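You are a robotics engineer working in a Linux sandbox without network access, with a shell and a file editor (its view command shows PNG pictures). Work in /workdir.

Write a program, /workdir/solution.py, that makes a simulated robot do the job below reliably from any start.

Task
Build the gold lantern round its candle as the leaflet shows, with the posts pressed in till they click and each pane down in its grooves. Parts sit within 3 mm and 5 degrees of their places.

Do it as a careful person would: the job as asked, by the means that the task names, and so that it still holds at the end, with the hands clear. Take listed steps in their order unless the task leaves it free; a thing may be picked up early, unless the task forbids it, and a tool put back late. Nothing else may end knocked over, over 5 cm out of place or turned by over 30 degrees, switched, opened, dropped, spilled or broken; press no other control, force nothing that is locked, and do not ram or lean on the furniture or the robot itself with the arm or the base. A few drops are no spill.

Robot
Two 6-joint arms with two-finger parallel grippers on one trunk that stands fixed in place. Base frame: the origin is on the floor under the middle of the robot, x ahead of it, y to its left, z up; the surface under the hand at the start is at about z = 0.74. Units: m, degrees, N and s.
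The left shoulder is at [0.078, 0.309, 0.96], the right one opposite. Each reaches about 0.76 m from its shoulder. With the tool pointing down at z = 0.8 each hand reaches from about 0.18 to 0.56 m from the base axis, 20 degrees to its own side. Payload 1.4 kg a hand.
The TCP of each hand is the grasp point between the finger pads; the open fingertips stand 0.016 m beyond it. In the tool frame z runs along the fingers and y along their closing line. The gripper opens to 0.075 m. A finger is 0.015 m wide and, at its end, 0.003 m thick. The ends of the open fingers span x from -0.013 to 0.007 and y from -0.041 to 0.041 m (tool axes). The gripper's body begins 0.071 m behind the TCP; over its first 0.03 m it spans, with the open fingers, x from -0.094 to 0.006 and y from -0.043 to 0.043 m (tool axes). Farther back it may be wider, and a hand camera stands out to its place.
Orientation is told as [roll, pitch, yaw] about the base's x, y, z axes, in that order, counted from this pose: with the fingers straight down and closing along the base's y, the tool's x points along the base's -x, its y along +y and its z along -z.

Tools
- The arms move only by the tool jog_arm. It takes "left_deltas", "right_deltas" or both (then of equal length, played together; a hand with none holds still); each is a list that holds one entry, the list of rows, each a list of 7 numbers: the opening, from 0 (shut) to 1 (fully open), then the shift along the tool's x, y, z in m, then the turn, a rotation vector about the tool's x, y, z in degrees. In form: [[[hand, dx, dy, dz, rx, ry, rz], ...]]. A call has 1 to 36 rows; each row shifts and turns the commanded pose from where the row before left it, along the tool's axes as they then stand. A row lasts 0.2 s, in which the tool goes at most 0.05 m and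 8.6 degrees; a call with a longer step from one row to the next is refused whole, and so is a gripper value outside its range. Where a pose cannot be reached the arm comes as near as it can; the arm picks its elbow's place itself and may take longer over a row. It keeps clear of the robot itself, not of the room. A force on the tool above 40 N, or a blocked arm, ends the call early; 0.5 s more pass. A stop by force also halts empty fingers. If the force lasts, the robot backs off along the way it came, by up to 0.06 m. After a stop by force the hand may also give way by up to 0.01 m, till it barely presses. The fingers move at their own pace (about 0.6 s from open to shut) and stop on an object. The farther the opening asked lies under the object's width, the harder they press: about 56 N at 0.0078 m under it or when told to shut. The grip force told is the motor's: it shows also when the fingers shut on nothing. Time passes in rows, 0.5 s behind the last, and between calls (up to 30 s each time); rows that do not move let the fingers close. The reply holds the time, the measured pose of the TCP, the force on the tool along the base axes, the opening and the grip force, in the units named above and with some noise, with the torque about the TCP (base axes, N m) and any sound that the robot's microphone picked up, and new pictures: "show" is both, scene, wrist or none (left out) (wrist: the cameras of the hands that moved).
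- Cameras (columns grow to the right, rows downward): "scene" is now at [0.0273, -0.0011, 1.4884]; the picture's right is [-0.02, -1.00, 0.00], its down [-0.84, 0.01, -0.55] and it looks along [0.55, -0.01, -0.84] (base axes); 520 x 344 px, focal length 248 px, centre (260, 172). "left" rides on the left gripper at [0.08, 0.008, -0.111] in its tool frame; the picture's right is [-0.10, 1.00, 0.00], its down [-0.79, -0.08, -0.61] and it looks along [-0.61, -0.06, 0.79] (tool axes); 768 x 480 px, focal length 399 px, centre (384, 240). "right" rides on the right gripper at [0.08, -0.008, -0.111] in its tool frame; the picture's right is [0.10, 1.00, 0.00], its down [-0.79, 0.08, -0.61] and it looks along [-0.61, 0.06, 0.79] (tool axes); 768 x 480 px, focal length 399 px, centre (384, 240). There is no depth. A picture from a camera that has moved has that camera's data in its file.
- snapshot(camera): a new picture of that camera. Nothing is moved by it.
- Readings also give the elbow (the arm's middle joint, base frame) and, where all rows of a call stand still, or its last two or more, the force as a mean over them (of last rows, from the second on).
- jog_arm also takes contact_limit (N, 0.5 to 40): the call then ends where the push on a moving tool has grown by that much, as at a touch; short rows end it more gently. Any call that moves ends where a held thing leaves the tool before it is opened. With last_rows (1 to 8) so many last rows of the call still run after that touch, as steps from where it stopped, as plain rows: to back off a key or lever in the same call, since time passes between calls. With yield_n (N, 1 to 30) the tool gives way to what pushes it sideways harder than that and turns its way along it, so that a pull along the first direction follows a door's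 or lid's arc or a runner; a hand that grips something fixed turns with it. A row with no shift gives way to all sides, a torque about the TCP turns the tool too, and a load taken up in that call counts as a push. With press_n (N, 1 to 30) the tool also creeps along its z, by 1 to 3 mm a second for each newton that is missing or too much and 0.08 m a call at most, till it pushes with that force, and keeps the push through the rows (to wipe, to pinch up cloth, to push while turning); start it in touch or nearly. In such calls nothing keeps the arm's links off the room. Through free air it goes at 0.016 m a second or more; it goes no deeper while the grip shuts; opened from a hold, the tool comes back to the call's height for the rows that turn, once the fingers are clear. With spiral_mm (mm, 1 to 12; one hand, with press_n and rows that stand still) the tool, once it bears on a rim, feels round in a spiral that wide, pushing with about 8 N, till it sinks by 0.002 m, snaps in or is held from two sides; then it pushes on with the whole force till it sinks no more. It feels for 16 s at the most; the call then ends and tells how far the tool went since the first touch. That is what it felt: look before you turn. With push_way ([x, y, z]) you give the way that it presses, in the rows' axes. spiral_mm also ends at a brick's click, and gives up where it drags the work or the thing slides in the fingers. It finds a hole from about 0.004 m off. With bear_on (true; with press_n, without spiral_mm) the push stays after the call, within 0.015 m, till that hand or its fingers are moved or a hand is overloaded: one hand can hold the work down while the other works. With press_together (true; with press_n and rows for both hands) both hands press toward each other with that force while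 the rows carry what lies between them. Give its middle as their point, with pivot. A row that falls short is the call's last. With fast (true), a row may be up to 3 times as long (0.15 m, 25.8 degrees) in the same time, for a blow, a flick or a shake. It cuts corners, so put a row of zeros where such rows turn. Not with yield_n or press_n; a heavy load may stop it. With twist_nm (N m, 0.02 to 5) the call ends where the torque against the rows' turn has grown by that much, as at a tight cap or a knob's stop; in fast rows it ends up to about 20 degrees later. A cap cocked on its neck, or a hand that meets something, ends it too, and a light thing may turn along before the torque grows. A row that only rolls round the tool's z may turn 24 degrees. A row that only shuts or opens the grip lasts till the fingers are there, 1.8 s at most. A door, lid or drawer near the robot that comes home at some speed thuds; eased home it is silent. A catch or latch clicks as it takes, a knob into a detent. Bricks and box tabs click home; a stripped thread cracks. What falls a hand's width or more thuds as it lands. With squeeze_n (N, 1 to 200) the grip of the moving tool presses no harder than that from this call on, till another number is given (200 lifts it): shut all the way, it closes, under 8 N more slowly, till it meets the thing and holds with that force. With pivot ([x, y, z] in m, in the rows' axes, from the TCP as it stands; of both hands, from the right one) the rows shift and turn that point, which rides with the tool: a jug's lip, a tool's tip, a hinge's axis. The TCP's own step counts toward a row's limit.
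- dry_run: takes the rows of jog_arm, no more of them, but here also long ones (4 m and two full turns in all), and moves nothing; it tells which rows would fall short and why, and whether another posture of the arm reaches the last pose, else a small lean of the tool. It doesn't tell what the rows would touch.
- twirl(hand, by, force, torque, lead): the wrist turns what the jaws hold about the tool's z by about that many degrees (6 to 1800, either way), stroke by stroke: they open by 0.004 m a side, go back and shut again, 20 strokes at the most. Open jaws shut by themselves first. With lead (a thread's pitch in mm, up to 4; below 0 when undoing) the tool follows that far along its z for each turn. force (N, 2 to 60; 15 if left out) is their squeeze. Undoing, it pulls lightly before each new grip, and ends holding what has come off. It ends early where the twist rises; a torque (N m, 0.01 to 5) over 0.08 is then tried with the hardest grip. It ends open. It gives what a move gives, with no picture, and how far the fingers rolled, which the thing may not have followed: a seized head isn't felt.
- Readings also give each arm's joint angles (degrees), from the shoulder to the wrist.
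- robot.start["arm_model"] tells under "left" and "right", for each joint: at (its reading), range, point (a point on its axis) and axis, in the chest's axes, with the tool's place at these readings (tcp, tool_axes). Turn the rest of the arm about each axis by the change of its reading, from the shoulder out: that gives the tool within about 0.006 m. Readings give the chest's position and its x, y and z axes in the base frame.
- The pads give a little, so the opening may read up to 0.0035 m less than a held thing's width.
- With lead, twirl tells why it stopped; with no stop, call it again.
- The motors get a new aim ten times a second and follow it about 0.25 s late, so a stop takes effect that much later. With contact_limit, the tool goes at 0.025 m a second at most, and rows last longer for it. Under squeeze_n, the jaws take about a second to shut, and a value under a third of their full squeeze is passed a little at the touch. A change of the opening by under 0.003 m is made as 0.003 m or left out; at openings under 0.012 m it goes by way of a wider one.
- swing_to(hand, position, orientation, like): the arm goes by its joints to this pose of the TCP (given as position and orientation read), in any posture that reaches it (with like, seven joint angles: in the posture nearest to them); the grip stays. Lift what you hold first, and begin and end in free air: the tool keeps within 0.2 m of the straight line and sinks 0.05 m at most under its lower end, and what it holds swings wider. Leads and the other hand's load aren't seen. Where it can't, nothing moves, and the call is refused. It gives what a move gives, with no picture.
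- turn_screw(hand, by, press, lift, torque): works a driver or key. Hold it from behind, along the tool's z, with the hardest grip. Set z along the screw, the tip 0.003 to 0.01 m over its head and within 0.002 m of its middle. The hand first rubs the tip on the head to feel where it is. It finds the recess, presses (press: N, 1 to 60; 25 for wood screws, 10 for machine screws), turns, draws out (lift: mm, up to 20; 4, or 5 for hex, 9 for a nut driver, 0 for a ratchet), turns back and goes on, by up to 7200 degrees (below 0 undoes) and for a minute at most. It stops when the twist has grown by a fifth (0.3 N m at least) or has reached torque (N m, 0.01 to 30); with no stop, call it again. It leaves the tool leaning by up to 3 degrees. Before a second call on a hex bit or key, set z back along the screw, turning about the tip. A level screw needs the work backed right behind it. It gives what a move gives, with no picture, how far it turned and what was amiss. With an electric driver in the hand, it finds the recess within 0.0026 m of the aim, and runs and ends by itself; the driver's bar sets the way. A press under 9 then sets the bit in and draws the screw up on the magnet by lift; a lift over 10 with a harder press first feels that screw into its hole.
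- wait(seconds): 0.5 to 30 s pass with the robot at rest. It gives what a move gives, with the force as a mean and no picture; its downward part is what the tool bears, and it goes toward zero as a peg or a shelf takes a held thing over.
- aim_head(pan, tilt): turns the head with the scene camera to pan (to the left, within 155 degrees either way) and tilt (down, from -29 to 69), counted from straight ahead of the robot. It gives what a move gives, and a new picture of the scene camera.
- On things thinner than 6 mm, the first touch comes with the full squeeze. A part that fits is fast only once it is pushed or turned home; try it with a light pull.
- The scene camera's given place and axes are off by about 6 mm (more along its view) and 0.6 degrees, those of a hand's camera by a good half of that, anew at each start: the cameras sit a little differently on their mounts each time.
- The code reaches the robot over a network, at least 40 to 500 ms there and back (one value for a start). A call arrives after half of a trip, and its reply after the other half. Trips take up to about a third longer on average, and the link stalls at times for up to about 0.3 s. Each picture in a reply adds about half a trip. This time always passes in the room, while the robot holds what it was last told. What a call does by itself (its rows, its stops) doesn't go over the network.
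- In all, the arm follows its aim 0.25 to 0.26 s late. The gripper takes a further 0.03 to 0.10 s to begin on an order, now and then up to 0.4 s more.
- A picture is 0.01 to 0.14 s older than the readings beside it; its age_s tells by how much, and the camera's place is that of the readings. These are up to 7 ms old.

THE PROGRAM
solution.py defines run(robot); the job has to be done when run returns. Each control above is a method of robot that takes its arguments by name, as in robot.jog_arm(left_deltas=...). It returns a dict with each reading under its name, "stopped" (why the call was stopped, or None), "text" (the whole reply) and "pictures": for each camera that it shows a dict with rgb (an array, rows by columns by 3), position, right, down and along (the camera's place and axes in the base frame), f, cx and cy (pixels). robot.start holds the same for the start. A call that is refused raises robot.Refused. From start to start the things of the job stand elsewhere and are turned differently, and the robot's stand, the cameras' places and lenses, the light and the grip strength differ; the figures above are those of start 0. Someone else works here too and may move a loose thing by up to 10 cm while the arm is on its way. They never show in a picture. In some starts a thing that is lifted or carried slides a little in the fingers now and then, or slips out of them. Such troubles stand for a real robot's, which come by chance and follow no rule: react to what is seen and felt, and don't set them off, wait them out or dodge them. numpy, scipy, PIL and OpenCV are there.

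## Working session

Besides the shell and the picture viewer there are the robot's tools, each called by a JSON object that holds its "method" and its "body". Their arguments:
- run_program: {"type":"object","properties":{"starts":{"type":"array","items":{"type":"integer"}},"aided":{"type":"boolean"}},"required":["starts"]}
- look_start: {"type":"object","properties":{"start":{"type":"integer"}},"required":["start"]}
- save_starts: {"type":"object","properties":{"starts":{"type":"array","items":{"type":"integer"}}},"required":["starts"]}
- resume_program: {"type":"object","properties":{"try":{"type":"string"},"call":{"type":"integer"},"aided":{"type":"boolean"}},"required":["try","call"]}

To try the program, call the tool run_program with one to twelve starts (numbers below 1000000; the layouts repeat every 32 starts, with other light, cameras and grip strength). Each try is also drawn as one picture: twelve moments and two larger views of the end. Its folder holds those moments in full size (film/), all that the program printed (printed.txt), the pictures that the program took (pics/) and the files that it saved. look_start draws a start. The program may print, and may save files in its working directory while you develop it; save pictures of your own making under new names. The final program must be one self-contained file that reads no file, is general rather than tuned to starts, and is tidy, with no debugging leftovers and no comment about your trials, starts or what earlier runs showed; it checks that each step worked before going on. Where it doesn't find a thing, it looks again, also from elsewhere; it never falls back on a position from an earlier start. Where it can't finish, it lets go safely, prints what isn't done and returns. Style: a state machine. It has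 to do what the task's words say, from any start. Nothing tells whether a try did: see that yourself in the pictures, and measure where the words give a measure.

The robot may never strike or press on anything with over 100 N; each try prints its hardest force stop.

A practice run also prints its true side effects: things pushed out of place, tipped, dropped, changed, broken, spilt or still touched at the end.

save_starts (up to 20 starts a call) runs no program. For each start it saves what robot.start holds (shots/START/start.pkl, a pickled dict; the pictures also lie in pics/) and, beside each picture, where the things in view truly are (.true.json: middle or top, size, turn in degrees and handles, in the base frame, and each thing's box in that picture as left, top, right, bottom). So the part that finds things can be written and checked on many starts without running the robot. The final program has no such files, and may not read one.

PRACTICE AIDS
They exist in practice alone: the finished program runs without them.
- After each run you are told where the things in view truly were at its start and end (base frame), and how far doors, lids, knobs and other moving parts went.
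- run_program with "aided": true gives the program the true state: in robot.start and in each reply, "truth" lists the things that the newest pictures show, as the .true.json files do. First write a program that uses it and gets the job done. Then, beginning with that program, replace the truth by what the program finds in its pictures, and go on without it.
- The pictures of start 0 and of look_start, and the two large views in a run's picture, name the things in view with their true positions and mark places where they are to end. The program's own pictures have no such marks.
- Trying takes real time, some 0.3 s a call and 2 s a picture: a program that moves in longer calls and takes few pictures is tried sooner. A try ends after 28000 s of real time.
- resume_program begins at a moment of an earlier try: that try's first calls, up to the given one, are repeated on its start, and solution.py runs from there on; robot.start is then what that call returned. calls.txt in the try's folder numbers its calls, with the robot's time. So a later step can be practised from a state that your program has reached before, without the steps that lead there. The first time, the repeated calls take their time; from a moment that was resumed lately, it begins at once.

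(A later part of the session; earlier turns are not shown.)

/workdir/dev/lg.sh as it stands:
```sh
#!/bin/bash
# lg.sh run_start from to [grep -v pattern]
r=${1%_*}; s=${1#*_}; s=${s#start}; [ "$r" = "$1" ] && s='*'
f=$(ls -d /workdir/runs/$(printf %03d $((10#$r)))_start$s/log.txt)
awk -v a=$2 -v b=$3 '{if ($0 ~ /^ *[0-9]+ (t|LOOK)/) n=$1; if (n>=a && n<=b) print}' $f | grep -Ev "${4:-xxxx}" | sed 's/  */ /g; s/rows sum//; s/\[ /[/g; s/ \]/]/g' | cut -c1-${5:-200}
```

```bash
cd /workdir; dev/lg.sh 42_17 205 260 xxxx 220
```

```text
 205 LOOK l r base:243/0.81 roof:93/0.98 postB:39/1.00 paneB:152/0.97 candle:69/0.99 post2:203/0.74 post3:212/0.87 pane0:189/0.75 pane1:167/0.76 pane2:151/0.67 pane3:251/0.73 0.3s
 LEFT post2 left [0.79 0.83 0.83 0.13 0.07 0.07] [0.24 -0.01 0.34 -0.15 -0.06 -0.11]
 205 t STATE set_post
 207 t342.9 r 17  [-166.2 -256.7 8.] at [280.5 -400.6 1023.4] F [0.8, -0.3, 1.2] op 0.0745 
 209 t349.6 l 26  [162.8 397.3 -54.7] at [513.2 289.8 910.4] F [0.8, -0.6, 0.7] op 0.0426 
 210 LOOK l postB:46/1.00 post0:134/0.96 post1:115/0.97 0.1s
 211 t351.6 l 2  [0.3 -0.1 14.8] at [519.3 288.8 896.2] F [-0.2, 0.0, 0.0] op 0.0426 
 miss [-0.43 -0.9 3.61] [0.04 -0.68 -0.44] lead [0.25 0.47 -1.83]
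 settle 1 calls, left [-0.92 -0.95 -3.51 0.05 -0.67 0.45]
 212 t353.5 l 5  [2. 0.3 35.6] at [530.2 288.4 863.3] F [2.0, 0.3, 0.2] op 0.0426 
 miss [-1.21 -0.01 2.55] [-0.06 -0.34 -0.08] lead [0.67 0.51 -3.19]
 213 LOOK l postB:65/1.00 post0:124/0.98 post1:125/0.95 0.1s
 214 t355.5 l 2  [0.3 -0.6 7.6] at [532.6 287.5 855.] F [-1.9, 1.4, 0.2] op 0.0426 
 miss [-0.71 -0.14 0.15] [-0.06 -0.03 -0.08] lead [0.96 0.6 -3.29]
 settle 1 calls, left [0.6 -0.21 -0.38 0.08 -0.04 0.05]
 215 t357.6 l 2  [0. 0. 0.] at [532.6 288.8 855.1] F [-0.6, 0.4, -0.7] op 0.0174 
 216 t359.5 l 5  [-12. 1.1 -29.1] at [530.9 289. 877.9] F [0.7, -0.4, 0.1] op 0.0174 
 miss [-2.26 0.99 -3.19] [0.46 0.33 0.15] lead [0.85 -0.11 1.62]
 217 t360.6 l 1  [-1.5 0. -1.2] at [531.6 288. 880.7] F [-1.4, 0.2, -0.7] op 0.0174 
 miss [-1.55 -0.84 -0.41] [-0.02 0.3 -0.22] lead [1.37 0.3 1.84]
 settle 2 calls, left [1.05 -0.88 0.03 0.12 0.3 0.19]
 218 LOOK l postB:46/1.00 post0:135/0.96 post1:111/0.94 0.1s
 220 t364.4 l 6  [-53.8 1.4 -135.5] at [529.1 288. 1030.5] F [-1.6, 0.1, -2.1] op 0.0174 
 221 t366.1 l 2  [0. 0. 0.] at [530.4 287.9 1029.5] F [0.7, 0.4, -0.1] op 0.0615 ['heard: thud'] 
 222 t368.1 l 5  [0. 0. -60.] at [530.5 288.2 1065.9] F [-2.8, 0.0, -2.8] op 0.0615 ['left hand out of reach, approached as far as the arm can: row 5 (row 5: joint 4 at its end (1 is at the shoulder); short by 0.027 m an
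 223 t369.8 l 2  [0. 0. 0.] at [533.7 288.1 1066.3] F [0.9, -0.5, 0.4] op 0.0 
 223 t DROPPED post [538.87 290.78 971.32]
 223 t TROUBLE Trouble('dropped on purpose')
 223 t STATE recover
 224 t370.9 l 1  [-3. 0.3 1.1] at [533.5 288.5 1066.2] F [2.5, 0.4, 0.1] op 0.0 
 225 t372.4 l 2  [0. 0. 0.] at [536.8 287.9 1065.5] F [0.0, -0.6, 0.0] op 0.02 
 225 t STATE find
 227 t376.1 l 11  [251.2 120.6 -73.9] at [261.1 398.3 1043.4] F [0.0, 0.7, 1.2] op 0.02 
 227 t TROUBLE Trouble('the left arm did not get there: None')
 227 t STATE recover
 228 t377.4 l 2  [8.9 2.8 -16.3] at [247.5 396.4 1055.7] F [0.7, 0.2, 0.5] op 0.02 
 228 t STATE find
 230 t379.2 l 2  [-9.5 -2.8 16.1] at [261.9 399.8 1043.6] F [1.2, 0.2, 1.1] op 0.02 
 230 t TROUBLE Trouble('the left arm did not get there: None')
 230 t STATE recover
 231 t380.6 l 2  [7.9 4. -16.1] at [247.8 398.1 1056.2] F [-0.6, 0.0, -1.8] op 0.02 
 231 t STATE find
 233 t382.4 l 2  [-8.4 -4.1 15.9] at [260.1 401.1 1043.9] F [0.0, 0.8, 0.3] op 0.02 
 233 t TROUBLE Trouble('the left arm did not get there: None')
 233 t STATE recover
 234 t383.8 l 2  [9.1 5.7 -16.9] at [245.3 400.4 1057.9] F [-0.2, -0.7, -1.2] op 0.02 
 234 t STATE find
 236 t385.6 l 2  [-9.7 -5.8 16.5] at [260.5 400.5 1044.4] F [1.2, 0.9, 0.1] op 0.02 
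 236 t TROUBLE Trouble('the left arm did not get there: None')
 236 t STATE recover
 237 t386.9 l 2  [8.7 5. -17.3] at [247.1 399.9 1057.] F [0.6, -0.6, -0.4] op 0.02 
 237 t STATE find
 239 t388.7 l 2  [-9.3 -5.1 17.] at [261.6 400. 1044.2] F [1.3, 0.9, 0.3] op 0.02 
 239 t TROUBLE Trouble('the left arm did not get there: None')
 239 t STATE recover
 240 t390.0 l 2  [7.9 4.3 -16.8] at [249.3 399.8 1057.5] F [-1.5, -0.2, -0.3] op 0.02 
 240 t STATE find
 242 t391.8 l 2  [-8.5 -4.4 16.5] at [260.7 399.6 1044.6] F [0.9, 0.3, 1.0] op 0.02 
 242 t TROUBLE Trouble('the left arm did not get there: None')
 242 t STATE recover
 243 t393.1 l 2  [8.6 4.2 -17.5] at [247.9 398.1 1058.2] F [-0.7, -0.5, -0.6] op 0.02 
 243 t STATE find
 245 t395.0 l 2  [-9.2 -4.2 17.2] at [260.8 400.4 1044.9] F [0.5, 1.0, 0.3] op 0.02 
 245 t TROUBLE Trouble('the left arm did not get there: None')
 245 t STATE recover
 246 t396.3 l 2  [8.3 4.9 -17.7] at [247. 399.9 1057.6] F [-0.7, 0.1, -0.8] op 0.02 
 246 t STATE find
 248 t398.1 l 2  [-8.9 -5. 17.4] at [260.6 399.6 1044.7] F [-1.0, 0.4, 0.1] op 0.02 
 248 t TROUBLE Trouble('the left arm did not get there: None')
 248 t STATE recover
 249 t399.4 l 2  [8.7 4.1 -17.6] at [246.8 397.9 1057.2] F [-0.9, -0.2, -0.5] op 0.02 
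 249 t STATE find
 251 t401.2 l 2  [-9.4 -4.2 17.3] at [261. 399.2 1044.6] F [-0.3, 0.6, 0.7] op 0.02 
 251 t TROUBLE Trouble('the left arm did not get there: None')
 251 t STATE give_up
 253 t402.8 l 1  [-0. 0. 0.] at [260.9 399.2 1044.6] F [0.3, 1.1, -0.3] op 0.02 
```

```bash
cd /workdir; cat dev/load.py dev/v.py; sed -n 1,200p dev/tail.py; cat dev/x_drop.py
```

```text
import glob,pickle,sys,os,time
W='/workdir/'
def source(upto=99): return ''.join(open(f).read() for f in sorted(glob.glob(W+'src/*.py')) if int(os.path.basename(f)[:2])<=upto)
open(W+'dev/_all.py','w').write(source())
from _all import *
np.set_printoptions(precision=2,suppress=True,linewidth=170)
def grid(ims,cols,out='a',flip=True):
    ims=[i[::-1,::-1] if flip else i for i in ims]
    H=max(a.shape[0] for a in ims);Wd=max(a.shape[1] for a in ims)
    ims=[cv2.copyMakeBorder(np.ascontiguousarray(a),0,H-a.shape[0],0,Wd-a.shape[1],0) for a in ims]
    while len(ims)%cols: ims.append(ims[0]*0)
    cv2.imwrite(W+'view/%s.png'%out,np.vstack([np.hstack(ims[i:i+cols]) for i in range(0,len(ims),cols)]))
def rpy2R(o): return Rotation.from_euler('xyz',o,degrees=True).as_matrix()@np.diag([-1.,1,-1])
import json
NAMES={'lantern base':'base','lantern roof':'roof','lantern candle':'candle','lantern post':'post','trellis pane':'pane','post block':'post block','slotted block':'pane block'}
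def truth_things(items):
    out=[]
    for t in items:
        if t['name'] in NAMES:
            k=NAMES[t['name']];z=t['foot_top_z'][0]+(.013 if k=='post' else 0)
            T=standing(*t['centre'][:2],t['yaw'],z)
            if not any(k==a and norm(T[:3,3]-b[:3,3])<.005 for a,b in out): out.append((k,T))
    return out
_LAY={}
def layout(start):
    s=start%32
    if s not in _LAY:
        items=sum([json.load(open(f))['things'] for f in glob.glob(W+f'shots/{s}/pics/*.true.json')],[])
        _LAY[s]=truth_things(items)
    return _LAY[s]

def shot(s): return pickle.load(open(W+f'shots/{s}/start.pkl','rb'))
class Fake:
    def __init__(s,d): s.start=d
    def snapshot(s,camera): return s.start
def true_bench(s):
    B=Bench(Fake(shot(s)));L=layout(s);tr=dict(L)
    for k,blk,z in(('post','post block',0),('pane','pane block',0)):
        P=[T for kk,T in L if kk==k]
        if blk not in tr: tr[blk]=standing(*np.mean([T[:2,3] for T in P],0),yaw_of(P[0]),.74)
    for th in B.things[:5]: th.put(ROOM,tr[th.kind],np.zeros(6))
    B.edge=table_edge(View(shot(s)['pictures']['scene'],Node(Belief(),np.zeros(6),camera_pose(shot(s)['pictures']['scene']))))
    return B
from load import *
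import _all
src=open(W+'dev/tail.py').read()
exec(src[src.index('def nodes_of'):src.index('_judge=')])
def rundir(r):
    a,_,b=str(r).partition('_');return sorted(glob.glob(W+'runs/%03d_start'%int(a)+(b or '*')))[0]
def pic_files(d):
    import re
    F=sorted(glob.glob(d+'/pics/*.png'),key=lambda f:int(os.path.basename(f).split('_')[0]))
    m=re.search(r'pics (\d+) real',open(d+'/printed.txt').read())
    return F[-int(m.group(1)):] if m else [f for f in F if not os.path.basename(f).startswith('000')]
def picture(d,n,cam):
    f=pic_files(d)[n]
    assert cam in f,(f,cam)
    j=json.load(open(f[:-4]+'.json'));rgb=cv2.imread(f)[...,::-1].copy()
    return dict(j,rgb=rgb)
_B=[]
def bench0():
    if not _B: _B.append(Bench(Fake(shot(0))))
    return _B[0]
def open_look(r,n,when='before'):
    d=rundir(r);L=pickle.load(open(f'{d}/look_{n:03d}.pkl','rb'));B=bench0();load_state(B,L[when])
    P=[picture(d,k,c) for k,c in L['pics']]
    V=[View(p,B.head,2.0) if c=='scene' else View(p,getattr(B,c).camera) for p,(k,c) in zip(P,L['pics'])]
    return B,V,P,L
def overlay(B,v,p,z=1,box=None,col=(0,255,0),im=None):
    if im is None:
        im=p['rgb'][...,::-1].copy()
        if box: im=im[box[1]:box[3],box[0]:box[2]]
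        im=cv2.resize(im,None,fx=z,fy=z,interpolation=cv2.INTER_CUBIC)
    pts,_,num=visible_edges(v,B.placed(),B.screens())
    for u in v.pixels(carry(inv(v.camera.pose()),pts)):
        u=(u+.5-(box[:2] if box else 0))*z-.5
        cv2.circle(im,(int(u[0]*16),int(u[1]*16)),12 if z<2 else 18,col,-1,cv2.LINE_AA,4)
    return im
def around(B,v,point,half):
    u=v.pixels(carry(inv(v.camera.pose()),point));u=np.clip(u,half,v.size-half).astype(int)
    return (u[0]-half[0],u[1]-half[1],u[0]+half[0],u[1]+half[1])
if __name__=='__main__':
    # v.py run n[,n..] [thing[:dz] zoom]
    r=sys.argv[1];ims=[]
    for n in map(int,sys.argv[2].split(',')):
        B,V,P,L=open_look(r,n,'after')
        for v,p in zip(V,P):
            box,z=None,1
            if len(sys.argv)>3:
                name,_,dz=sys.argv[3].partition(':');z=float(sys.argv[4]);th=[t for t in B.things if label(B,t)==name][0]
                box=around(B,v,carry(th.pose(),[0,0,float(dz or 0)/1000]),np.array([int(320/z),int(240/z)]))
            im=overlay(B,v,p,z,box)
            ims.append(im if v.camera is B.head else im[::-1,::-1])
    grid(ims,min(2,len(ims)),flip=False)

# ======================= development harness =======================
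import pickle,time,os,sys
np.set_printoptions(precision=2,suppress=True,linewidth=170)
LOGF=open('log.txt','w',buffering=1)
def log(*a): print(*a,file=LOGF)
class Tap:
    def __init__(s,r): s.r=r;s.start=r.start;s.Refused=r.Refused;s.n=0;s.truth=None;s.last=None
    def __getattr__(s,name):
        f=getattr(s.r,name)
        def call(**k):
            rep=f(**k);s.n+=1;s.last=rep
            if 'truth' in rep: s.truth=rep['truth']
            if name in('snapshot','aim_head'): s.pics.append((len(s.pics),k.get('camera','scene')))
            elif name=='dry_run':
                if 'short' in rep['text']: log('%4d'%s.n,'t DRY',rep['text'][:200])
            elif name in('jog_arm','wait'):
                side='left' if 'left_deltas' in k else 'right';rows=np.array(k.get(side+'_deltas',[[[0]*7]])[0])
                extra=[x for x in rep['text'].split('\n') if not x.startswith(('left_','right_','chest','head','t:','right joints','left joints','The pict'))]
                log('%4d'%s.n,'t%.1f'%rep['t'],side[0],len(rows),'rows sum',np.round(rows[:,1:4].sum(0)*1000,1),'at',np.round(np.array(rep[side+'_position'])*1000,1),'F',rep[side+'_ft_force'],'op',rep[side+'_opening'],rep['stopped'] or '',extra or '',{a:b for a,b in k.items() if 'deltas' not in a} or '')
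            return rep
        return call
    pics=[]
def nodes_of(B): return B.things+B.arms+[a.camera for a in B.arms]+[B.head]
RIMS={'r':BY_THE_RIM}
def dump_state(B):
    N=nodes_of(B)
    return dict(fixtures=B.fixtures,edge=B.edge,first=B.first_clue and {k:(v if k!='view' else (v.f,v.centre,v.size)) for k,v in vars(B.first_clue).items()},b=B.belief.save(),n=[(None if n.parent is ROOM else N.index(n.parent),n.local,n.pivot,getattr(n,'known',None)) for n in N],sig=[(t.sigma,t.misses) for t in B.things],troubles=B.troubles,
      held=[([(tab,k) for tab in('HANDLING','FALLEN','RIMS') for k,h in globals()[tab].items() if h is a.handling],a.source and (None if a.source[0] is ROOM else N.index(a.source[0]),a.source[1])) for a in B.arms],
      arms=[{k:getattr(a,k) for k in('read','aim','lead','opening','asked_opening','told_mount','weight','lifted')} for a in B.arms])
def load_state(B,d):
    N=nodes_of(B);B.belief.restore(d['b']);B.edge=d.get('edge',.19);B.first_clue=None;B.fixtures=d.get('fixtures') or dict(d.get('leaflet',[]),platform=PLATFORM,wall=shift(y=1.05))
    if d.get('first'):
        c=B.first_clue=Clue.__new__(Clue);vars(c).update(d['first']);v=c.view=View.__new__(View);v.f,v.centre,v.size=d['first']['view']
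    for n,(p,l,pv,kn) in zip(N,d['n']):
        n.parent=ROOM if p is None else N[p];n.local=l;n.pivot=pv if pv.ndim==2 else pose(t=pv)
        if kn is not None: n.known=kn
    for a,v in zip(B.arms,d['arms']): a.__dict__.update(v)
    for t,v in zip(B.things,d.get('sig',())): t.sigma,t.misses=v
    B.troubles=d.get('troubles',0)
    for a,(h,so) in zip(B.arms,d.get('held',())): a.handling=globals()[h[0][0]][h[0][1]] if h else None;a.source=so and (ROOM if so[0] is None else N[so[0]],so[1])
def label(B,t): return t.kind.replace(' block','B')+(str((B.posts+B.panes).index(t)%4) if t in B.posts+B.panes else '')
_judge=Bench.judge;_fit=Bench.fit
def fit_(B,views,things=None):
    B.last_fit=_fit(B,views,things);return B.last_fit
def judge_(B,views):
    t=time.process_time();before=dump_state(B);before['first']=None;old={th:th.pose() for th in B.placed()}
    seen,missing=_judge(B,views);f=B.last_fit;R=B.robot
    pics=R.pics[-len(views):]
    for th in old:
        d=offset(inv(old[th])@th.pose()) if th.parent is ROOM else offset(inv(th.relative(before['b'][0][th.slots]))@th.relative(B.belief.x[th.slots]))
        if th.kind=='candle': d[5]=0
        if norm(d[:3])>2.5 or norm(d[3:])>2.5: log('     SHIFT',label(B,th),'in hand' if th.parent in B.arms else '',d)
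    pickle.dump(dict(before=before,after=dict(dump_state(B),first=None),pics=pics),open('look_%03d.pkl'%R.n,'wb'))
    log('%4d'%R.n,'LOOK',' '.join(c[0] for _,c in pics),' '.join('%s:%d/%.2f'%(label(B,th),f.count(th),f.share(th)) for th in f.met if f.count(th)),'MISSING' if missing else '',[label(B,m) for m in missing] or '','%.1fs'%(time.process_time()-t))
    return seen,missing
Bench.judge=judge_;Bench.fit=fit_
_settle=Arm.settle
def settle_(a,goal,tol,part=np.eye(4)):
    n=a.robot.n;_settle(a,goal,tol,part)
    log('     settle',a.robot.n-n,'calls, left',offset(inv(goal@part)@a.pose()@part))
Arm.settle=settle_
_miss=miss
def miss(A,B):
    if sys._getframe(1).f_code.co_name=='align': log('     align',offset(inv(B)@A))
    return _miss(A,B)

_steer=Arm.steer
def steer_(a,goal,step=.008,thrust=0.):
    _steer(a,goal,step,thrust);held=[t for t in BENCH[0].things if t.parent is a];part=inv(a.pose())@held[0].pose() if held else np.eye(4)
    G=goal@part;N=a.pose()@part
    log('       miss',(N[:3,3]-G[:3,3])*1000,rotvec(N[:3,:3]@G[:3,:3].T),'lead',((a.lead@a.read)[:3,3]-a.read[:3,3])*1000)
Arm.steer=steer_
BENCH=[]
_binit=Bench.__init__
def binit(B,robot): BENCH[:]=[B];_binit(B,robot)
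Bench.__init__=binit


_try=Bench.try_poses
def try_(B,thing,views,guesses,needed):
    fits=[];f0=Bench.fit
    def ff(B,v,t=None): fits.append((f0(B,v,t),thing.pose()));return fits[-1][0]
    before=dump_state(B);Bench.fit=ff;r=_try(B,thing,views,guesses,needed);Bench.fit=f0
    if len(views)>1:
        pickle.dump(dict(before=before,after=dump_state(B),pics=B.robot.pics[-len(views):]),open('look_%03d.pkl'%(B.robot.n+5000),'wb'))
        for g,(f,T) in zip(guesses,fits): log('     TRY',label(B,thing),'%.2f'%g[0],'%d/%.2f'%(f.count(thing),f.share(thing)),'place' if g[1] is not ROOM else '',carry(T,Z*BODIES[thing.kind][1])*1000,T[:3,2])
        log('%4d'%B.robot.n,'t FOUND' if r else 't NOTFOUND',carry(thing.pose(),Z*BODIES[thing.kind][1])*1000,thing.pose()[:3,2])
    return r
Bench.try_poses=try_
DROPS={}
_arrive=Carry.arrive
def arrive_(j):
    k=j.thing.kind;todo=DROPS.get(k)
    part=todo.pop(0) if todo else None
    if part is None: return _arrive(j)
    j.bench.park(j.bench.other(j.arm));a=j.arm
    aims=j.bench.route(a,j.tool(shift(z=j.handling.rise+.014))) or j.bench.route(a,j.tool(shift(z=j.handling.rise)))
    n=int(round(part*len(aims)))
    if n: a.send(aims[:n])
    a.grip(a.handling.opening+.02);a.send([a.aim]*3+[a.aim@shift(z=-.06)]);a.grip(0.0);log('%4d'%a.robot.n,'t DROPPED',k,j.thing.point()*1000)
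    raise Trouble('dropped on purpose')
Carry.arrive=arrive_
_send=Arm.send;SENT=[]
def send_(a,aims,step=.045):
    _send(a,aims,step);SENT.append((a.robot.n,a.side,joint_angles(a.side,a.aim)[0],a.joints(),a.weight,a.halted));pickle.dump(SENT,open('sent.pkl','wb'))
Arm.send=send_
_let=Carry.let_go
def let_(j,*k):
    a=offset(j.away());_let(j,*k);log('   LEFT',label(j.bench,j.thing),j.arm.side,a,offset(j.away()))
Carry.let_go=let_
RESUME=None
def swap(v,f):
    if isinstance(v,(list,tuple,set)): return type(v)(swap(x,f) for x in v)
    if isinstance(v,dict): return {swap(k,f):swap(x,f) for k,x in v.items()}
    return f(v)
def plain(b): return swap({k:v for k,v in b.__dict__.items() if k not in('robot','bench')},lambda v:'#%d'%nodes_of(b.bench).index(v) if isinstance(v,Node) else v)
def unplain(b,d): return swap(d,lambda v:nodes_of(b.bench)[int(v[1:])] if isinstance(v,str) and v[:1]=='#' else v)
def wrap_state(name):
    f=getattr(Builder,name)
    def g(b):
        log('%4d'%b.robot.n,'t STATE',name)
        pickle.dump((dump_state(b.bench),plain(b),name),open('state_%03d.pkl'%b.robot.n,'wb'))
        try: return f(b)
        except Exception as e:
            log('%4d'%b.robot.n,'t TROUBLE',repr(e));print(b.robot.n,name,end=' ');raise
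    setattr(Builder,name,g)
for n_ in [n for n,f in Builder.__dict__.items() if callable(f) and n not in('__init__','run','decide') and f.__code__.co_argcount==1 and n.split('_')[0] in('survey','site','set','inspect','recover','draw','return','give','raise','right','find','regrip','mend')]: wrap_state(n_)
def run(robot):
    robot=Tap(robot);t0=time.time()
    if RESUME:
        st=robot.start;robot.start=pickle.load(open('/workdir/shots/0/start.pkl','rb'));b=Builder(robot);robot.start=st
        d,pl,name=pickle.load(open(RESUME,'rb'));load_state(b.bench,d);b.__dict__.update(unplain(b,pl));b.run(getattr(b,name))
    else:
        b=Builder(robot);b.run(b.survey)
    print('calls',robot.n,'pics',len(robot.pics),'real s',round(time.time()-t0),'cpu',round(time.process_time()))
_best_stop=best_stop
def best_stop(B,p,goal):
    t=time.process_time();o=_best_stop(B,p,goal);F=face_of(p)
    log('     STOP','%.2f'%o[0],*(() if o[1] is None else (o[1].kind,o[2][:2,3]*1000,o[2][:2,1],o[3].side,o[4][:3,2],'station',o[5][:2,3]*1000,round(yaw_of(o[5])),'off',offset(inv(o[2]@BEFORE_STOP)@F))),'from',F[:3,3]*1000,round(yaw_of(F)),'%.1fs'%(time.process_time()-t));return o
_run=run
def run(robot):
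    r=np.random.default_rng(int(robot.start['pictures']['scene']['rgb'].sum()))
    for k,n in (('candle',1),('post',4),('pane',4),('roof',1)):
        DROPS[k]=[]
        for i in range(n): DROPS[k]+=[r.uniform(.1,1),None] if r.random()<{'candle':.7,'post':.6,'pane':.4,'roof':1}[k] else [None]
    log('DROPS',DROPS);_run(robot)
```

```bash
cd /workdir; cat src/52_plan.py src/56_skills.py
```

```text
# --------------------------------------------------------------------------
# Choosing grips, a place to watch from, and a site for the base
# --------------------------------------------------------------------------
PAD, DEEP = shift(-0.002, 0, 0.007), shift(-0.0035, 0, 0.0025)
SOCKETS = [spin(90 * k) @ shift(0.048, 0.048, 0.02) for k in range(4)]
GROOVES = [spin(90 * k) @ shift(0, 0.048, 0.02) for k in range(4)]
CANDLE_PLACE, ROOF_PLACE = shift(z=0.02), shift(z=0.132)
POST_HEIGHT = 0.12
LEEWAY = 0.03
JOSTLED = doubt(0.5, 0, 0, 0.5)
WEIGHTS = {"base": 7.0, "roof": 2.3, "candle": 0.7, "post": 0.5, "pane": 0.6}


class Handling:
    """How a kind of thing is held. holds are (cost, tool pose in the thing's frame);
    the thing looks the same after a turn by period. Lengths are in m."""

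    def __init__(self, holds, period, width, opening, back, lift, rise, push=0.0):
        self.costs, self.holds = (np.array(column) for column in zip(*holds))
        self.turns = turns(2, np.arange(0, 360, period))
        self.width, self.opening, self.back, self.lift, self.rise = width, opening, back, lift, rise
        self.push = push

    def tools(self, T):
        """Tool poses for each hold and each turn, with the thing at T."""
        return T @ self.turns @ self.holds[:, None]


def holds(point, yaws, tilts, best_tilt, at=PAD):
    return [(abs(tilt - best_tilt) / 60, tool_pose(point, yaw, tilt) @ inv(at)) for yaw in yaws for tilt in tilts]


HANDLING = {
    "candle": Handling(holds((0, 0, 0.045), [0], range(0, 66, 8), 16), 15, 0.04, 0.075, 0.055, 0.02, 0.025),
    "post": Handling(holds((0, 0, 0.087), [0], range(8, 56, 6), 22), 90, 0.018, 0.042, 0.055, 0.026, 0.026, 36),
    "pane": Handling(holds((0, 0, 0.096), [0], range(-30, 46, 5), 20), 180, 0.004, 0.026, 0.047, 0.028, 0.132),
    "roof": Handling(holds((0, 0, 0.058), range(0, 90, 15), range(0, 46, 9), 18, DEEP), 90,
                     0.028, 0.06, 0.05, 0.02, 0.026),
    "base": Handling(holds((0, 0, 0.0225), range(0, 90, 15), range(0, 41, 8), 8, shift(0.004, 0, 0.016)), 90,
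                     0.05, 0.075, 0.04, 0.008, 0.008),
}

FALLEN = {
    "candle": Handling(holds((0, 0, 0.04), [0], range(-176, 180, 8), 16), 15, 0.04, 0.07, 0.045, 0.02, 0.025),
    "post": Handling(holds((0, 0, 0.085), [0], range(-176, 180, 8), 22, shift(-0.002, 0, 0.012)),
                     90, 0.018, 0.038, 0.04, 0.026, 0.026),
    "pane": Handling(holds((0, 0, 0.098), [0], range(-60, 61, 10), 10), 180, 0.004, 0.04, 0.04, 0.028, 0.132),
    "roof": Handling(holds((0, 0, 0.058), range(0, 90, 15), range(-18, 64, 9), 18), 90, 0.028, 0.06, 0.045, 0.02, 0.026),
}
ROOF_SLOPE = pose(rot(Y * 111.7), (0.0578, 0, 0.0078))
BY_THE_RIM = Handling([(abs(tilt) / 60, ROOF_SLOPE @ tool_pose((0, 0, 0), yaw, tilt))
                       for yaw in (-90, 90) for tilt in range(-15, 31, 15)], 90, 0.0105, 0.04, 0.05, 0.02, 0.02)
LYING = {"candle": pose(rot(Y * 90), (-0.03, 0, 0.02)), "post": pose(rot(Y * 90), (-0.055, 0, 0.009)),
         "pane": pose(rot(X * 90), (0, 0.058, 0.002))}
UPSET_ROOF = [pose(rot(Y * 133.1), (0.01, 0, 0.0537)), pose(rot(Y * 143), (0.01, 0, 0.0615)) @ spin(45)]
PROPPED_ROOF = about((0.063, 0, 0), pose(rot(Y * 48)))


def handling_of(thing):
    if isinstance(thing.parent, Arm):
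        return thing.parent.handling
    if thing.kind == "roof" and lean_of(thing.pose()) > 85:
        return BY_THE_RIM
    return FALLEN.get(thing.kind, HANDLING[thing.kind]) if lean_of(thing.pose()) > 15 else HANDLING[thing.kind]


def lift_of(thing):
    """How far a thing has to be lifted to come free."""
    handling = handling_of(thing)
    return handling.rise if getattr(thing.parent, "kind", None) == "base" else handling.lift


def ease(arm, handling, T, obstacles, lift, push=0.0):
    """For each hold and turn, from 1 down to 0 or less: how well the arm reaches a thing
    at T, pushes it down, lifts it and backs off from it, clear of the obstacles."""
    tools = handling.tools(T)
    flat = tools.reshape(-1, 4, 4)
    phases = np.stack([flat, flat @ shift(z=-handling.back), shift(z=lift) @ flat], 1)
    quality = np.full(len(flat), -1.0)
    near = joint_room(joint_angles(arm.side, flat)) > -7
    if near.any():
        q = arm.joints_for(phases[near].reshape(-1, 4, 4))
        gaps = obstacles.gaps(arm_balls(arm.frames(q), handling.opening))
        quality[near] = np.minimum((joint_room(q) - 1) / 20, (gaps - 0.002) / 0.012).reshape(-1, 3).min(1)
        if push:
            q = arm.bent(q[::3], -Z * push)
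            gaps = Obstacles([("platform", PLATFORM)], table=False, side=arm.side).gaps(arm_balls(arm_frames(arm.side, q), handling.width))
            quality[near] = np.minimum(quality[near], np.minimum(joint_room(q) / 8, gaps / 0.015))
    return np.minimum(quality, 1).reshape(tools.shape[:2])


def strain(quality):
    return np.where(quality > 0, (1 - quality) ** 2 * 2, np.inf)


def best_grip(bench, thing, goal, arms):
    """The cheapest way to take a thing to a goal: (cost, arm, tool pose in the thing's frame)."""
    handling, options = handling_of(thing), []
    for arm in arms:
        here, there = (bench.obstacles(arm, without, other_arm=False) for without in ([thing], bench.family(thing)))
        take = strain(ease(arm, handling, thing.pose(), here, lift_of(thing)))
        leave = strain(ease(arm, handling, goal, there, handling.rise, handling.push)).min(1)
        costs = take + (leave + handling.costs)[:, None] + bench.whim(take.shape)
        hold, turn = np.unravel_index(costs.argmin(), costs.shape)
        options.append((costs[hold, turn], arm, handling.turns[turn] @ handling.holds[hold]))
    return min(options, key=lambda option: option[0])


def best_turn(bench, arm, thing, goal, handling):
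    """Of the poses at the goal that look alike, the easiest for a held thing, and its cost."""
    held = Handling([(0, inv(thing.pose()) @ arm.pose())], 360 / len(handling.turns), handling.width,
                    handling.opening, handling.back, handling.lift, handling.rise, handling.push)
    costs = strain(ease(arm, held, goal, bench.obstacles(arm, other_arm=False), held.rise, held.push) * 0.9 + 0.1)[0]
    costs = costs + 0.1 * distance(held.tools(goal)[0], arm.pose())
    return held.turns[costs.argmin()], costs.min()


def best_views(bench, arm, target, points, across=None, busy=None):
    """A few tool poses from which the arm's camera sees points round a target well, if
    possible at right angles to a direction. busy gives tool poses and the load of
    the other arm, the first of them as it will stand for the picture."""
    obstacles, other = bench.obstacles(arm, other_arm=busy is None), bench.other(arm)
    screens = [(thing.shape, thing.pose(), -0.001) for thing in bench.placed() if thing.parent is not other]
    screens.append((PLATFORM_SHAPE, PLATFORM, 0.0))
    frames = other.frames(other.joints() if busy is None else other.joints_for(busy[0]))
    if busy is not None:
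        obstacles.balls = shunned(arm_balls(frames, 0.045, busy[1]))
    screens += [(shape, frames[0, link], 0.0) for link, shape in LIMB_SHAPES.items()]
    screens.append((gripper_shape(other.side, other.opening)[0], frames[0, 6], 0.0))
    tools, merits = [], []
    for yaw, slope, span in itertools.product(range(-180, 180, 15), (16, 26, 37, 49, 62), (0.23, 0.28, 0.34, 0.42)):
        way = -tool_pose((0, 0, 0), yaw, 90 - slope)[:3, 2]
        T = tool_pose((0, 0, 0), yaw, 62 - slope)
        T[:3, 3] = target + way * span - T[:3, :3] @ arm.camera.local[:3, 3]
        tools.append(T)
        merits.append((1.15 - (0 if across is None else (way @ across) ** 2)) * np.cos(np.radians(slope - 20)) / span)
    tools, merits = np.array(tools), np.array(merits) / (1 + bench.whim(len(merits)))
    near = joint_room(joint_angles(arm.side, tools)) > 8
    tools, merits = tools[near], merits[near]
    q = arm.joints_for(tools)
    rows = arm_balls(arm.frames(q), FULL_OPENING)
    inside = (np.abs(rows[..., :2]) + rows[..., 3:] < np.maximum((0.58, 0.56), np.abs(target[:2]))).all((1, 2))
    free = inside & (joint_room(q) > 4) & (outreach(arm.frames(q)) > 0.1) & (obstacles.gaps(rows) > 0.018)
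    own, best = gripper_shape(arm.side, FULL_OPENING)[0], [(0.0, None)] * 4
    for merit, T in sorted(zip(merits[free], tools[free]), key=lambda pair: -pair[0]):
        if merit <= best[-1][0]:
            break
        camera = T @ arm.camera.local
        seen = carry(inv(camera), points)
        shown = (np.abs(seen[:, :2]) < seen[:, 2:] * (0.9, 0.57)).all(1)
        shown &= ~hidden_by(screens + [(own, T, 0.003)], camera[:3, 3], points)
        merit *= shown.mean() ** 2 * (1 - 0.3 * min(1, float(distance(T, arm.pose())) / 0.3))
        best = sorted(best + [(merit, T)], key=lambda pair: -pair[0])[:4]
    return [T for merit, T in best if merit > 0]


def site_cost(bench, site, movable):
    """How hard it would be to build on a base at this site; infinite if it cannot be done."""
    lantern = [("post", site @ socket) for socket in SOCKETS]
    cost = 0.0
    for arm, parts, places in ((bench.left, bench.posts, SOCKETS), (bench.right, bench.panes, GROOVES),
                               (bench.left, [bench.roof], [ROOF_PLACE])):
        handling, worst = HANDLING[parts[0].kind], 0.0
        obstacles = bench.obstacles(arm, movable + parts[:1] * (len(parts) == 1), other_arm=False)
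        leave = [strain(ease(arm, handling, site @ place, obstacles, handling.rise, handling.push)).min(1)
                 for place in places]
        for part in (part for part in parts if part.placed() and part.parent is not bench.base):
            around = bench.obstacles(arm, movable + parts, other_arm=False)
            take = strain(ease(arm, handling, part.pose(), around, handling.lift)).min(1)
            if take.min() == np.inf:
                take = handling.costs
            else:
                around.things += lantern
                take = strain(ease(arm, handling, part.pose(), around, handling.lift)).min(1)
            worst = max(worst, *[(take + place + handling.costs).min() for place in leave])
        cost += worst
    return cost


def best_site(bench, movable):
    """Where the base should stand, and the cost. Things in movable are not in the way."""
    here = standing(*bench.base.point()[:2], yaw_of(bench.base.pose()), TABLE)
    sites = np.array([standing(x, y, yaw, TABLE) for x, y, yaw in
                      lattice(np.arange(0.28, 0.45, 0.02), np.arange(-0.21, 0.1, 0.02), (-12, 3, 18))])
    sites = sites[bench.on_table(moved_balls(sites, BALLS["base"]))]
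    gaps = bench.clutter(movable).gaps(moved_balls(sites, BALLS["base"]))
    guesses = np.linalg.norm(sites[:, :2, 3] - (0.33, -0.06), axis=1) * 4 + np.abs(sites[:, 1, 0] - 0.05) * 0.5
    guesses += np.where(gaps > 0.015, ramp(gaps, 0.05, 0.015) * 0.5, np.inf)
    best = (site_cost(bench, here, movable) - 0.2 + norm(here[:2, 3] - (0.33, -0.06)) * 4, here)
    for _ in range(12):
        k = guesses.argmin()
        if guesses[k] < best[0]:
            best = min(best, (guesses[k] + site_cost(bench, sites[k], movable), sites[k]), key=lambda pair: pair[0])
        guesses[distance(sites, sites[k]) < 0.03] = np.inf
    return best


def best_drag(bench, arm, handle, way):
    """The cost and the grip for sliding a block this way by a part that stands in it."""
    block, handling = handle.parent, HANDLING[handle.kind]
    costs = handling.costs[:, None]
    for block.local in (pose(t=way) @ block.local, block.local):
        costs = costs + strain(ease(arm, handling, handle.pose(), bench.obstacles(arm, [handle], other_arm=False), 0))
    hold, turn = np.unravel_index(costs.argmin(), costs.shape)
    return costs.min(), handling.turns[turn] @ handling.holds[hold]


def best_draw(bench, arm, parts, goal):
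    """How to draw a block nearer so that all its parts come in reach: the cost, the part
    to hold it by, and the shift. The block has to go most of the way back."""
    handle = min(parts, key=lambda part: norm(part.point()[:2] - arm_foot(arm.side)[:2]))
    block, options = handle.parent, [(np.inf, None, None)]
    home, start, others = block.local, block.pose(), bench.clutter(bench.family(block))
    inward = bearing(arm_foot(arm.side) - block.point())
    for turn, length in itertools.product(range(-45, 46, 15), np.arange(LEEWAY, 0.2, 0.025)):
        way = heading(inward + turn) * length
        swept = moved_balls(np.array([pose(t=way * part) @ start for part in np.linspace(0, 1, 8)]), BALLS[block.kind])
        gaps, slip = others.gaps(swept), abs(way @ start[:3, 0]) * (handle.kind == "pane")
        if gaps.min() > min(0.012, gaps[0] - 0.001) and bench.on_table(swept[-1]) and slip < 0.04:
            cost = best_drag(bench, arm, handle, way)[0] / 2 + 3 * length + 25 * slip + abs(turn) / 200
            block.local = pose(t=way) @ home
            cost += max(best_grip(bench, part, goal, [arm])[0] for part in parts if part is not handle)
            block.local = pose(t=unit(way) * LEEWAY) @ home
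            options.append((cost + min(best_grip(bench, handle, goal, [arm])[0], 4) / 4, handle, way))
            block.local = home
    return min(options, key=lambda option: option[0])


def best_rest(bench, thing, goals, arms):
    """A way to lay a fallen thing down so that it can then be taken to one of the goals: (cost, arm, tool
    pose in the thing's frame, where to let it go, where it will lie). A roof is left to topple onto its skirt."""
    others, now, options = bench.clutter([thing]), thing.local, [(np.inf,) + (None,) * 4]
    ends = np.array([PROPPED_ROOF, np.eye(4)] if thing.kind == "roof" else [LYING[thing.kind]] * 2)
    for _ in range(600):
        left, rest = standing(*bench.random.uniform((0.28, -0.3, 0), (0.52, 0.35, 360)), TABLE) @ ends
        rows = moved_balls(rest, BALLS[thing.kind])
        if others.gaps(rows) > 0.025 and bench.on_table(rows - [0.03, 0, 0, 0]) and len(options) < 12:
            cost, arm, hold = best_grip(bench, thing, left, arms)
            if cost < np.inf:
                thing.local = rest @ inv(thing.pose()) @ now
                cost += min(best_grip(bench, thing, goal, arms)[0] for goal in goals) * 2
                thing.local = now
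                options += [(cost, arm, hold, left, rest)] * bool(cost < np.inf)
    return min(options, key=lambda option: option[0])


# --------------------------------------------------------------------------
# Taking things and setting them in
# --------------------------------------------------------------------------
def see(bench, wanted, *arms):
    """Look with these hands, and insist that each wanted thing, or what rides on it, shows where it should."""
    for _ in range(2):
        seen, missing = bench.look(*arms)
        lost = [thing for thing in wanted if bench.support(thing, seen, missing) < 1]
        if not lost:
            break
    for thing in {*wanted, *seen, *missing}:
        thing.misses = thing.misses + 1 if thing in lost + missing and thing not in seen else 0
    if lost:
        raise Trouble(f"the {lost[0].kind} is not seen where it should be")


def approach(bench, arm, thing, hold, handling):
    """Bring the tool to a little behind hold, which is given in the thing's frame, and look."""
    arm.asked_opening = handling.opening
    bench.park(bench.other(arm))
    for _ in range(3):
        bench.travel(arm, thing.pose() @ hold @ shift(z=-handling.back))
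        see(bench, [thing], arm)
        if distance(arm.pose(), thing.pose() @ hold @ shift(z=-handling.back)) < 0.015:
            return


def close_on(arm, thing):
    arm.grip(0.0)
    if not arm.holds(arm.handling.width):
        raise Trouble(f"the fingers missed the {thing.kind}")


def grip(bench, arm, thing, hold):
    def short_of(length):
        return thing.pose() @ hold @ shift(z=-length)

    arm.handling = handling_of(thing)
    approach(bench, arm, thing, hold, arm.handling)
    arm.settle(short_of(arm.handling.back - 0.015), 0.003)
    arm.steer(short_of(0.006))
    see(bench, [thing], arm)
    arm.settle(short_of(0), 0.0014)
    close_on(arm, thing)


def take(bench, arm, thing, hold):
    grip(bench, arm, thing, hold)
    lift(bench, arm, thing, hold)


def lift(bench, arm, thing, hold):
    """Lift a thing that is gripped. The fingers have centred it and turned it square to them."""
    hold = hold @ nudge(offset(inv(thing.pose() @ hold) @ arm.pose()) * [1, 0, 1, 0, 1, 0])
    arm.source = thing.parent, inv(thing.parent.pose()) @ thing.pose()
    arm.lifted = shift(z=lift_of(thing)) @ arm.pose()
    thing.parent.loosen(JOSTLED)
    thing.put(arm, inv(hold), SLACK[thing.kind] * 2 + [0, 0.2, 0, 0.3, 0, 0.5], hold @ PAD)
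    arm.weight, arm.lead = sum(WEIGHTS[part.kind] for part in bench.family(arm)), np.eye(4)
    while arm.lifted[2, 3] - arm.point()[2] > 0.035:
        arm.steer(blend(arm.pose(), arm.lifted, 0.025 / (arm.lifted[2, 3] - arm.point()[2])))
    arm.settle(arm.lifted, 0.0025)
    see(bench, [thing], arm)


def drag_block(bench, arm, handle, way):
    """Slide a block over the table by one of the parts that stand in it. A pane may slip along its slot."""
    block = handle.parent
    grip(bench, arm, handle, best_drag(bench, arm, handle, way)[1])
    start, first = arm.pose(), block.local
    try:
        for part in np.linspace(0, 1, int(norm(way) / 0.015) + 2)[1:]:
            arm.steer(pose(t=way * part) @ start)
        arm.settle(pose(t=way) @ start, 0.003)
    finally:
        block.local = shift(*(arm.point() - start[:3, 3])[:2]) @ first
        slip = ALONG_SLOT * abs(way @ first[:3, 0]) * 300 * (handle.kind == "pane")
        block.loosen(doubt(3, 0, 0, 3) + slip)
        handle.loosen(slip)
    arm.relax()
    arm.grip(arm.handling.opening)
    arm.steer(arm.pose() @ shift(z=-arm.handling.back), 0.012)
    see(bench, [block], arm)


def back_off(bench, arm):
    """Get a hand out of a tight place: upward with a load, else backward."""
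    load = bench.load(arm)
    lengths = np.arange(0, 0.16 if load else 0.07, 0.01)
    tools = np.array([shift(z=k) @ arm.pose() if load else arm.pose() @ shift(z=-k) for k in lengths])
    q = arm.joints_for(tools)
    gaps = bench.obstacles(arm, other_arm=False).gaps(arm_balls(arm.frames(q), arm.opening, load))
    best = np.where(np.minimum.accumulate(joint_room(q)) > -2, np.minimum(gaps, 0.02), -1).argmax()
    for tool in tools[1:best + 1][::-2][::-1]:
        arm.steer(tool)


class Carry:
    """A thing in a hand, bound for a pose on another thing or in the room.
    place is an upright frame there, and rest is how the thing is to sit in it."""

    def __init__(self, bench, thing, onto, goal):
        self.bench, self.thing, self.onto = bench, thing, onto
        self.arm, self.eyes, self.handling = thing.parent, [thing.parent], thing.parent.handling
        turn, self.cost = best_turn(bench, self.arm, thing, onto.pose() @ goal, self.handling)
        self.place = standing(*goal[:2, 3], yaw_of(goal), goal[2, 3])
        self.rest, self.landmarks = inv(self.place) @ goal @ turn, []

    def tool(self, away):
        """The tool's pose when the thing is this far away from its place."""
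        return self.onto.pose() @ self.place @ away @ self.rest @ inv(self.thing.pose()) @ self.arm.pose()

    def away(self):
        return inv(self.onto.pose() @ self.place) @ self.thing.pose() @ inv(self.rest)

    def height(self):
        return self.away()[2, 3]

    def look(self, slid=0.0):
        """Look, allowing for a slide in the fingers by some mm."""
        self.thing.loosen(SLACK[self.thing.kind] * slid)
        see(self.bench, [self.thing] + self.landmarks, *self.eyes)

    def arrive(self):
        self.bench.park(self.bench.other(self.arm))
        for _ in range(3):
            self.bench.travel(self.arm, *[self.tool(shift(z=self.handling.rise + extra)) for extra in (0.014, 0)])
            self.look(5)
            if norm(self.away()[:2, 3]) < 0.015:
                return
        raise Trouble(f"the {self.thing.kind} does not get over its place")

    def watch(self, points, across):
        """Bring the other hand to where it sees some points at the place, across a direction."""
        other, points = self.bench.other(self.arm), carry(self.onto.pose() @ self.place, points)
        tools = np.array([self.tool(shift(z=self.height() * part)) for part in (0.8, 1, 0.4, 0)])
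        swaying = [shift(*way) @ tool for tool in tools for way in lattice((-0.008, 0.008), (-0.008, 0.008), [-0.003])]
        goals = best_views(self.bench, other, points.mean(0), points, across, (tools, self.bench.load(self.arm)))
        other.asked_opening = FULL_OPENING
        while goals:
            goals = goals[self.bench.travel(other, *goals) + 1:]
            if self.arm.allowed(self.arm.aims_for(self.arm.joints_for(np.array(swaying)))):
                self.eyes, self.landmarks = [self.arm, other], [self.onto]
                return self.look(5)
        self.bench.park(other)

    def tries(self, failure):
        """Count off tries. After each that failed, stop pushing and trust less what was seen."""
        for count in range(4):
            yield shift(*self.bench.random.normal(size=2) * 0.0003 * count)
            self.arm.relax()
            self.thing.loosen(SLACK[self.thing.kind] * 4 + 0.15)
            self.onto.loosen(JOSTLED * 2)
            for arm in self.eyes:
                self.bench.belief.loosen(arm.play, PLAY * 2)
        raise Trouble(failure)

    def steer(self, *aways):
        for away in aways:
            self.arm.steer(self.tool(away))

    def settle(self, away, tolerance):
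        self.arm.settle(self.tool(away), tolerance, inv(self.arm.pose()) @ self.thing.pose())

    def touched(self):
        """Look again after a touch, which may have moved things a little."""
        self.onto.loosen(JOSTLED)
        self.bench.belief.loosen(self.arm.play, PLAY * 0.7)
        self.look(0.8)

    def let_go(self, topples_to=None):
        away = self.away()
        if topples_to is not None:
            self.thing.put(ROOM, topples_to, doubt(8, 0.1, 0.05, 5))
        elif self.onto is ROOM:
            level = standing(*away[:2, 3], yaw_of(away), 0)
            self.thing.put(ROOM, self.place @ level @ self.rest, doubt(2.5, 0.1, 0.05, 1.5), inv(self.rest))
        else:
            self.thing.put(self.onto, self.place @ self.rest, doubt(0.7, 2, 0.7, 0.7))
        self.onto.loosen(JOSTLED)
        self.arm.weight = 0.0
        self.arm.relax()
        self.arm.grip(self.handling.opening)
        self.arm.steer(self.arm.pose() @ shift(z=-self.handling.back), 0.012)
        self.look()

    def seated(self):
        x, y, z, *turn = offset(self.away())
        return norm([x, y, z]) < 2.6 and norm(turn[:2]) < 3


def lower_base(job):
    bench, arm, over = job.bench, job.arm, shift(z=job.handling.rise)
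    path = np.array([blend(arm.pose(), job.tool(over), part) for part in np.linspace(0, 1, 25)])
    q, obstacles = arm.joints_for(path), bench.obstacles(arm)
    obstacles.floor = 0.0
    gaps = obstacles.gaps(arm_balls(arm.frames(q), arm.opening, bench.load(arm)))
    if joint_room(q).min() > 0 and gaps.min() > min(0.008, gaps[0] - 0.001):
        for tool in path[6::6]:
            arm.steer(tool, 0.012)
    else:
        job.arrive()
    job.look(3)
    job.steer(shift(z=0.004), np.eye(4), shift(z=-0.003))


def lower(job, depth):
    """Set a thing down into a recess of this depth."""
    job.landmarks = [job.onto] * (job.onto is not ROOM)
    job.arrive()
    for aside in job.tries(f"the {job.thing.kind} does not go down into its place"):
        job.steer(shift(z=depth + 0.007))
        job.look()
        job.settle(aside @ shift(z=depth + 0.003), 0.0012)
        job.steer(*[aside @ shift(z=z) for z in np.linspace(depth - 0.003, -0.001, int(depth / 0.004) + 1)])
        job.touched()
        if job.height() < 0.003:
            return


def insert_post(job):
    """Tells whether it clicked. Held from the side, it is only stood in its socket."""
    arm, clicks = job.arm, job.arm.clicks
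    job.arrive()
    job.watch(lattice((-0.011, 0.011), (-0.011, 0.011), (0.002, 0.015, 0.04)),
              heading(bearing(job.thing.point() - arm.camera.point())))
    for aside in job.tries("the post does not find its socket"):
        job.steer(shift(z=0.021))
        job.look()
        job.steer(shift(z=0.018), aside @ shift(z=0.016))
        job.settle(aside @ shift(z=0.0145), 0.0009)
        job.steer(*[aside @ shift(z=z) for z in (0.0125, 0.01, 0.007, 0.003)])
        if job.height() < 0.009 or arm.clicks > clicks:
            break
    job.steer(shift(z=0.001))
    if not job.handling.push:
        return arm.clicks > clicks
    q = arm.joints()
    for aims in (arm.aims_for(q, -Z * force) for force in range(8, 50, 4)):
        if arm.clicks > clicks or arm.halted:
            break
        if len(job.eyes) > 1 and not arm.allowed(aims):
            job.bench.park(job.eyes.pop())
        arm.send(aims, 0.01)
    arm.send(arm.aims_for(q), 0.015)
    if arm.clicks == clicks:
        raise Trouble("the post did not click")
    return True


def slide_pane(job):
    """One corner goes into its groove first, and its post guides the other corner in."""
    def cocked(x, z, tilt=3.6):
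        return pose(rot(Y * tilt), (x / 1000, 0, POST_HEIGHT + z / 1000))

    job.arrive()
    job.watch(lattice((-0.043, -0.035, 0.035, 0.043), [0], (0.11, 0.123, 0.135)),
              (job.onto.pose() @ job.place)[:3, 0])
    for aside in job.tries("the pane does not find its grooves"):
        job.steer(cocked(-1, 11))
        job.look()
        job.steer(cocked(-1, 7))
        job.settle(aside @ cocked(-1.2, 4.5), 0.0009)
        job.steer(*[aside @ cocked(*way) for way in ((-1.2, 2), (-1, -0.5), (1.4, -1), (1.8, -1.3), (1.4, -3.5),
                                                     (1.2, -6.5, 3), (1.2, -9, 2))])
        job.touched()
        if job.height() < POST_HEIGHT - 0.005:
            break
    job.steer(*[shift(z=z) for z in (0.105, 0.09, 0.07, 0.05, 0.03, 0.012, 0.003, -0.002)])
    job.touched()


def lower_roof(job):
    job.arrive()
    job.watch(lattice((-0.06, 0.06), (-0.06, 0.06), (-0.1, -0.05, -0.01, 0.02)),
              heading(bearing(job.thing.point() - job.arm.camera.point())))
    for aside in job.tries("the roof does not go down over the posts"):
        job.steer(shift(z=0.018))
        job.look()
        job.steer(shift(z=0.014))
        job.settle(aside @ shift(z=0.0105), 0.0009)
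        job.steer(*[aside @ shift(z=z) for z in (0.007, 0.003, -0.001)])
        job.touched()
        if job.height() < 0.0028:
            return
```

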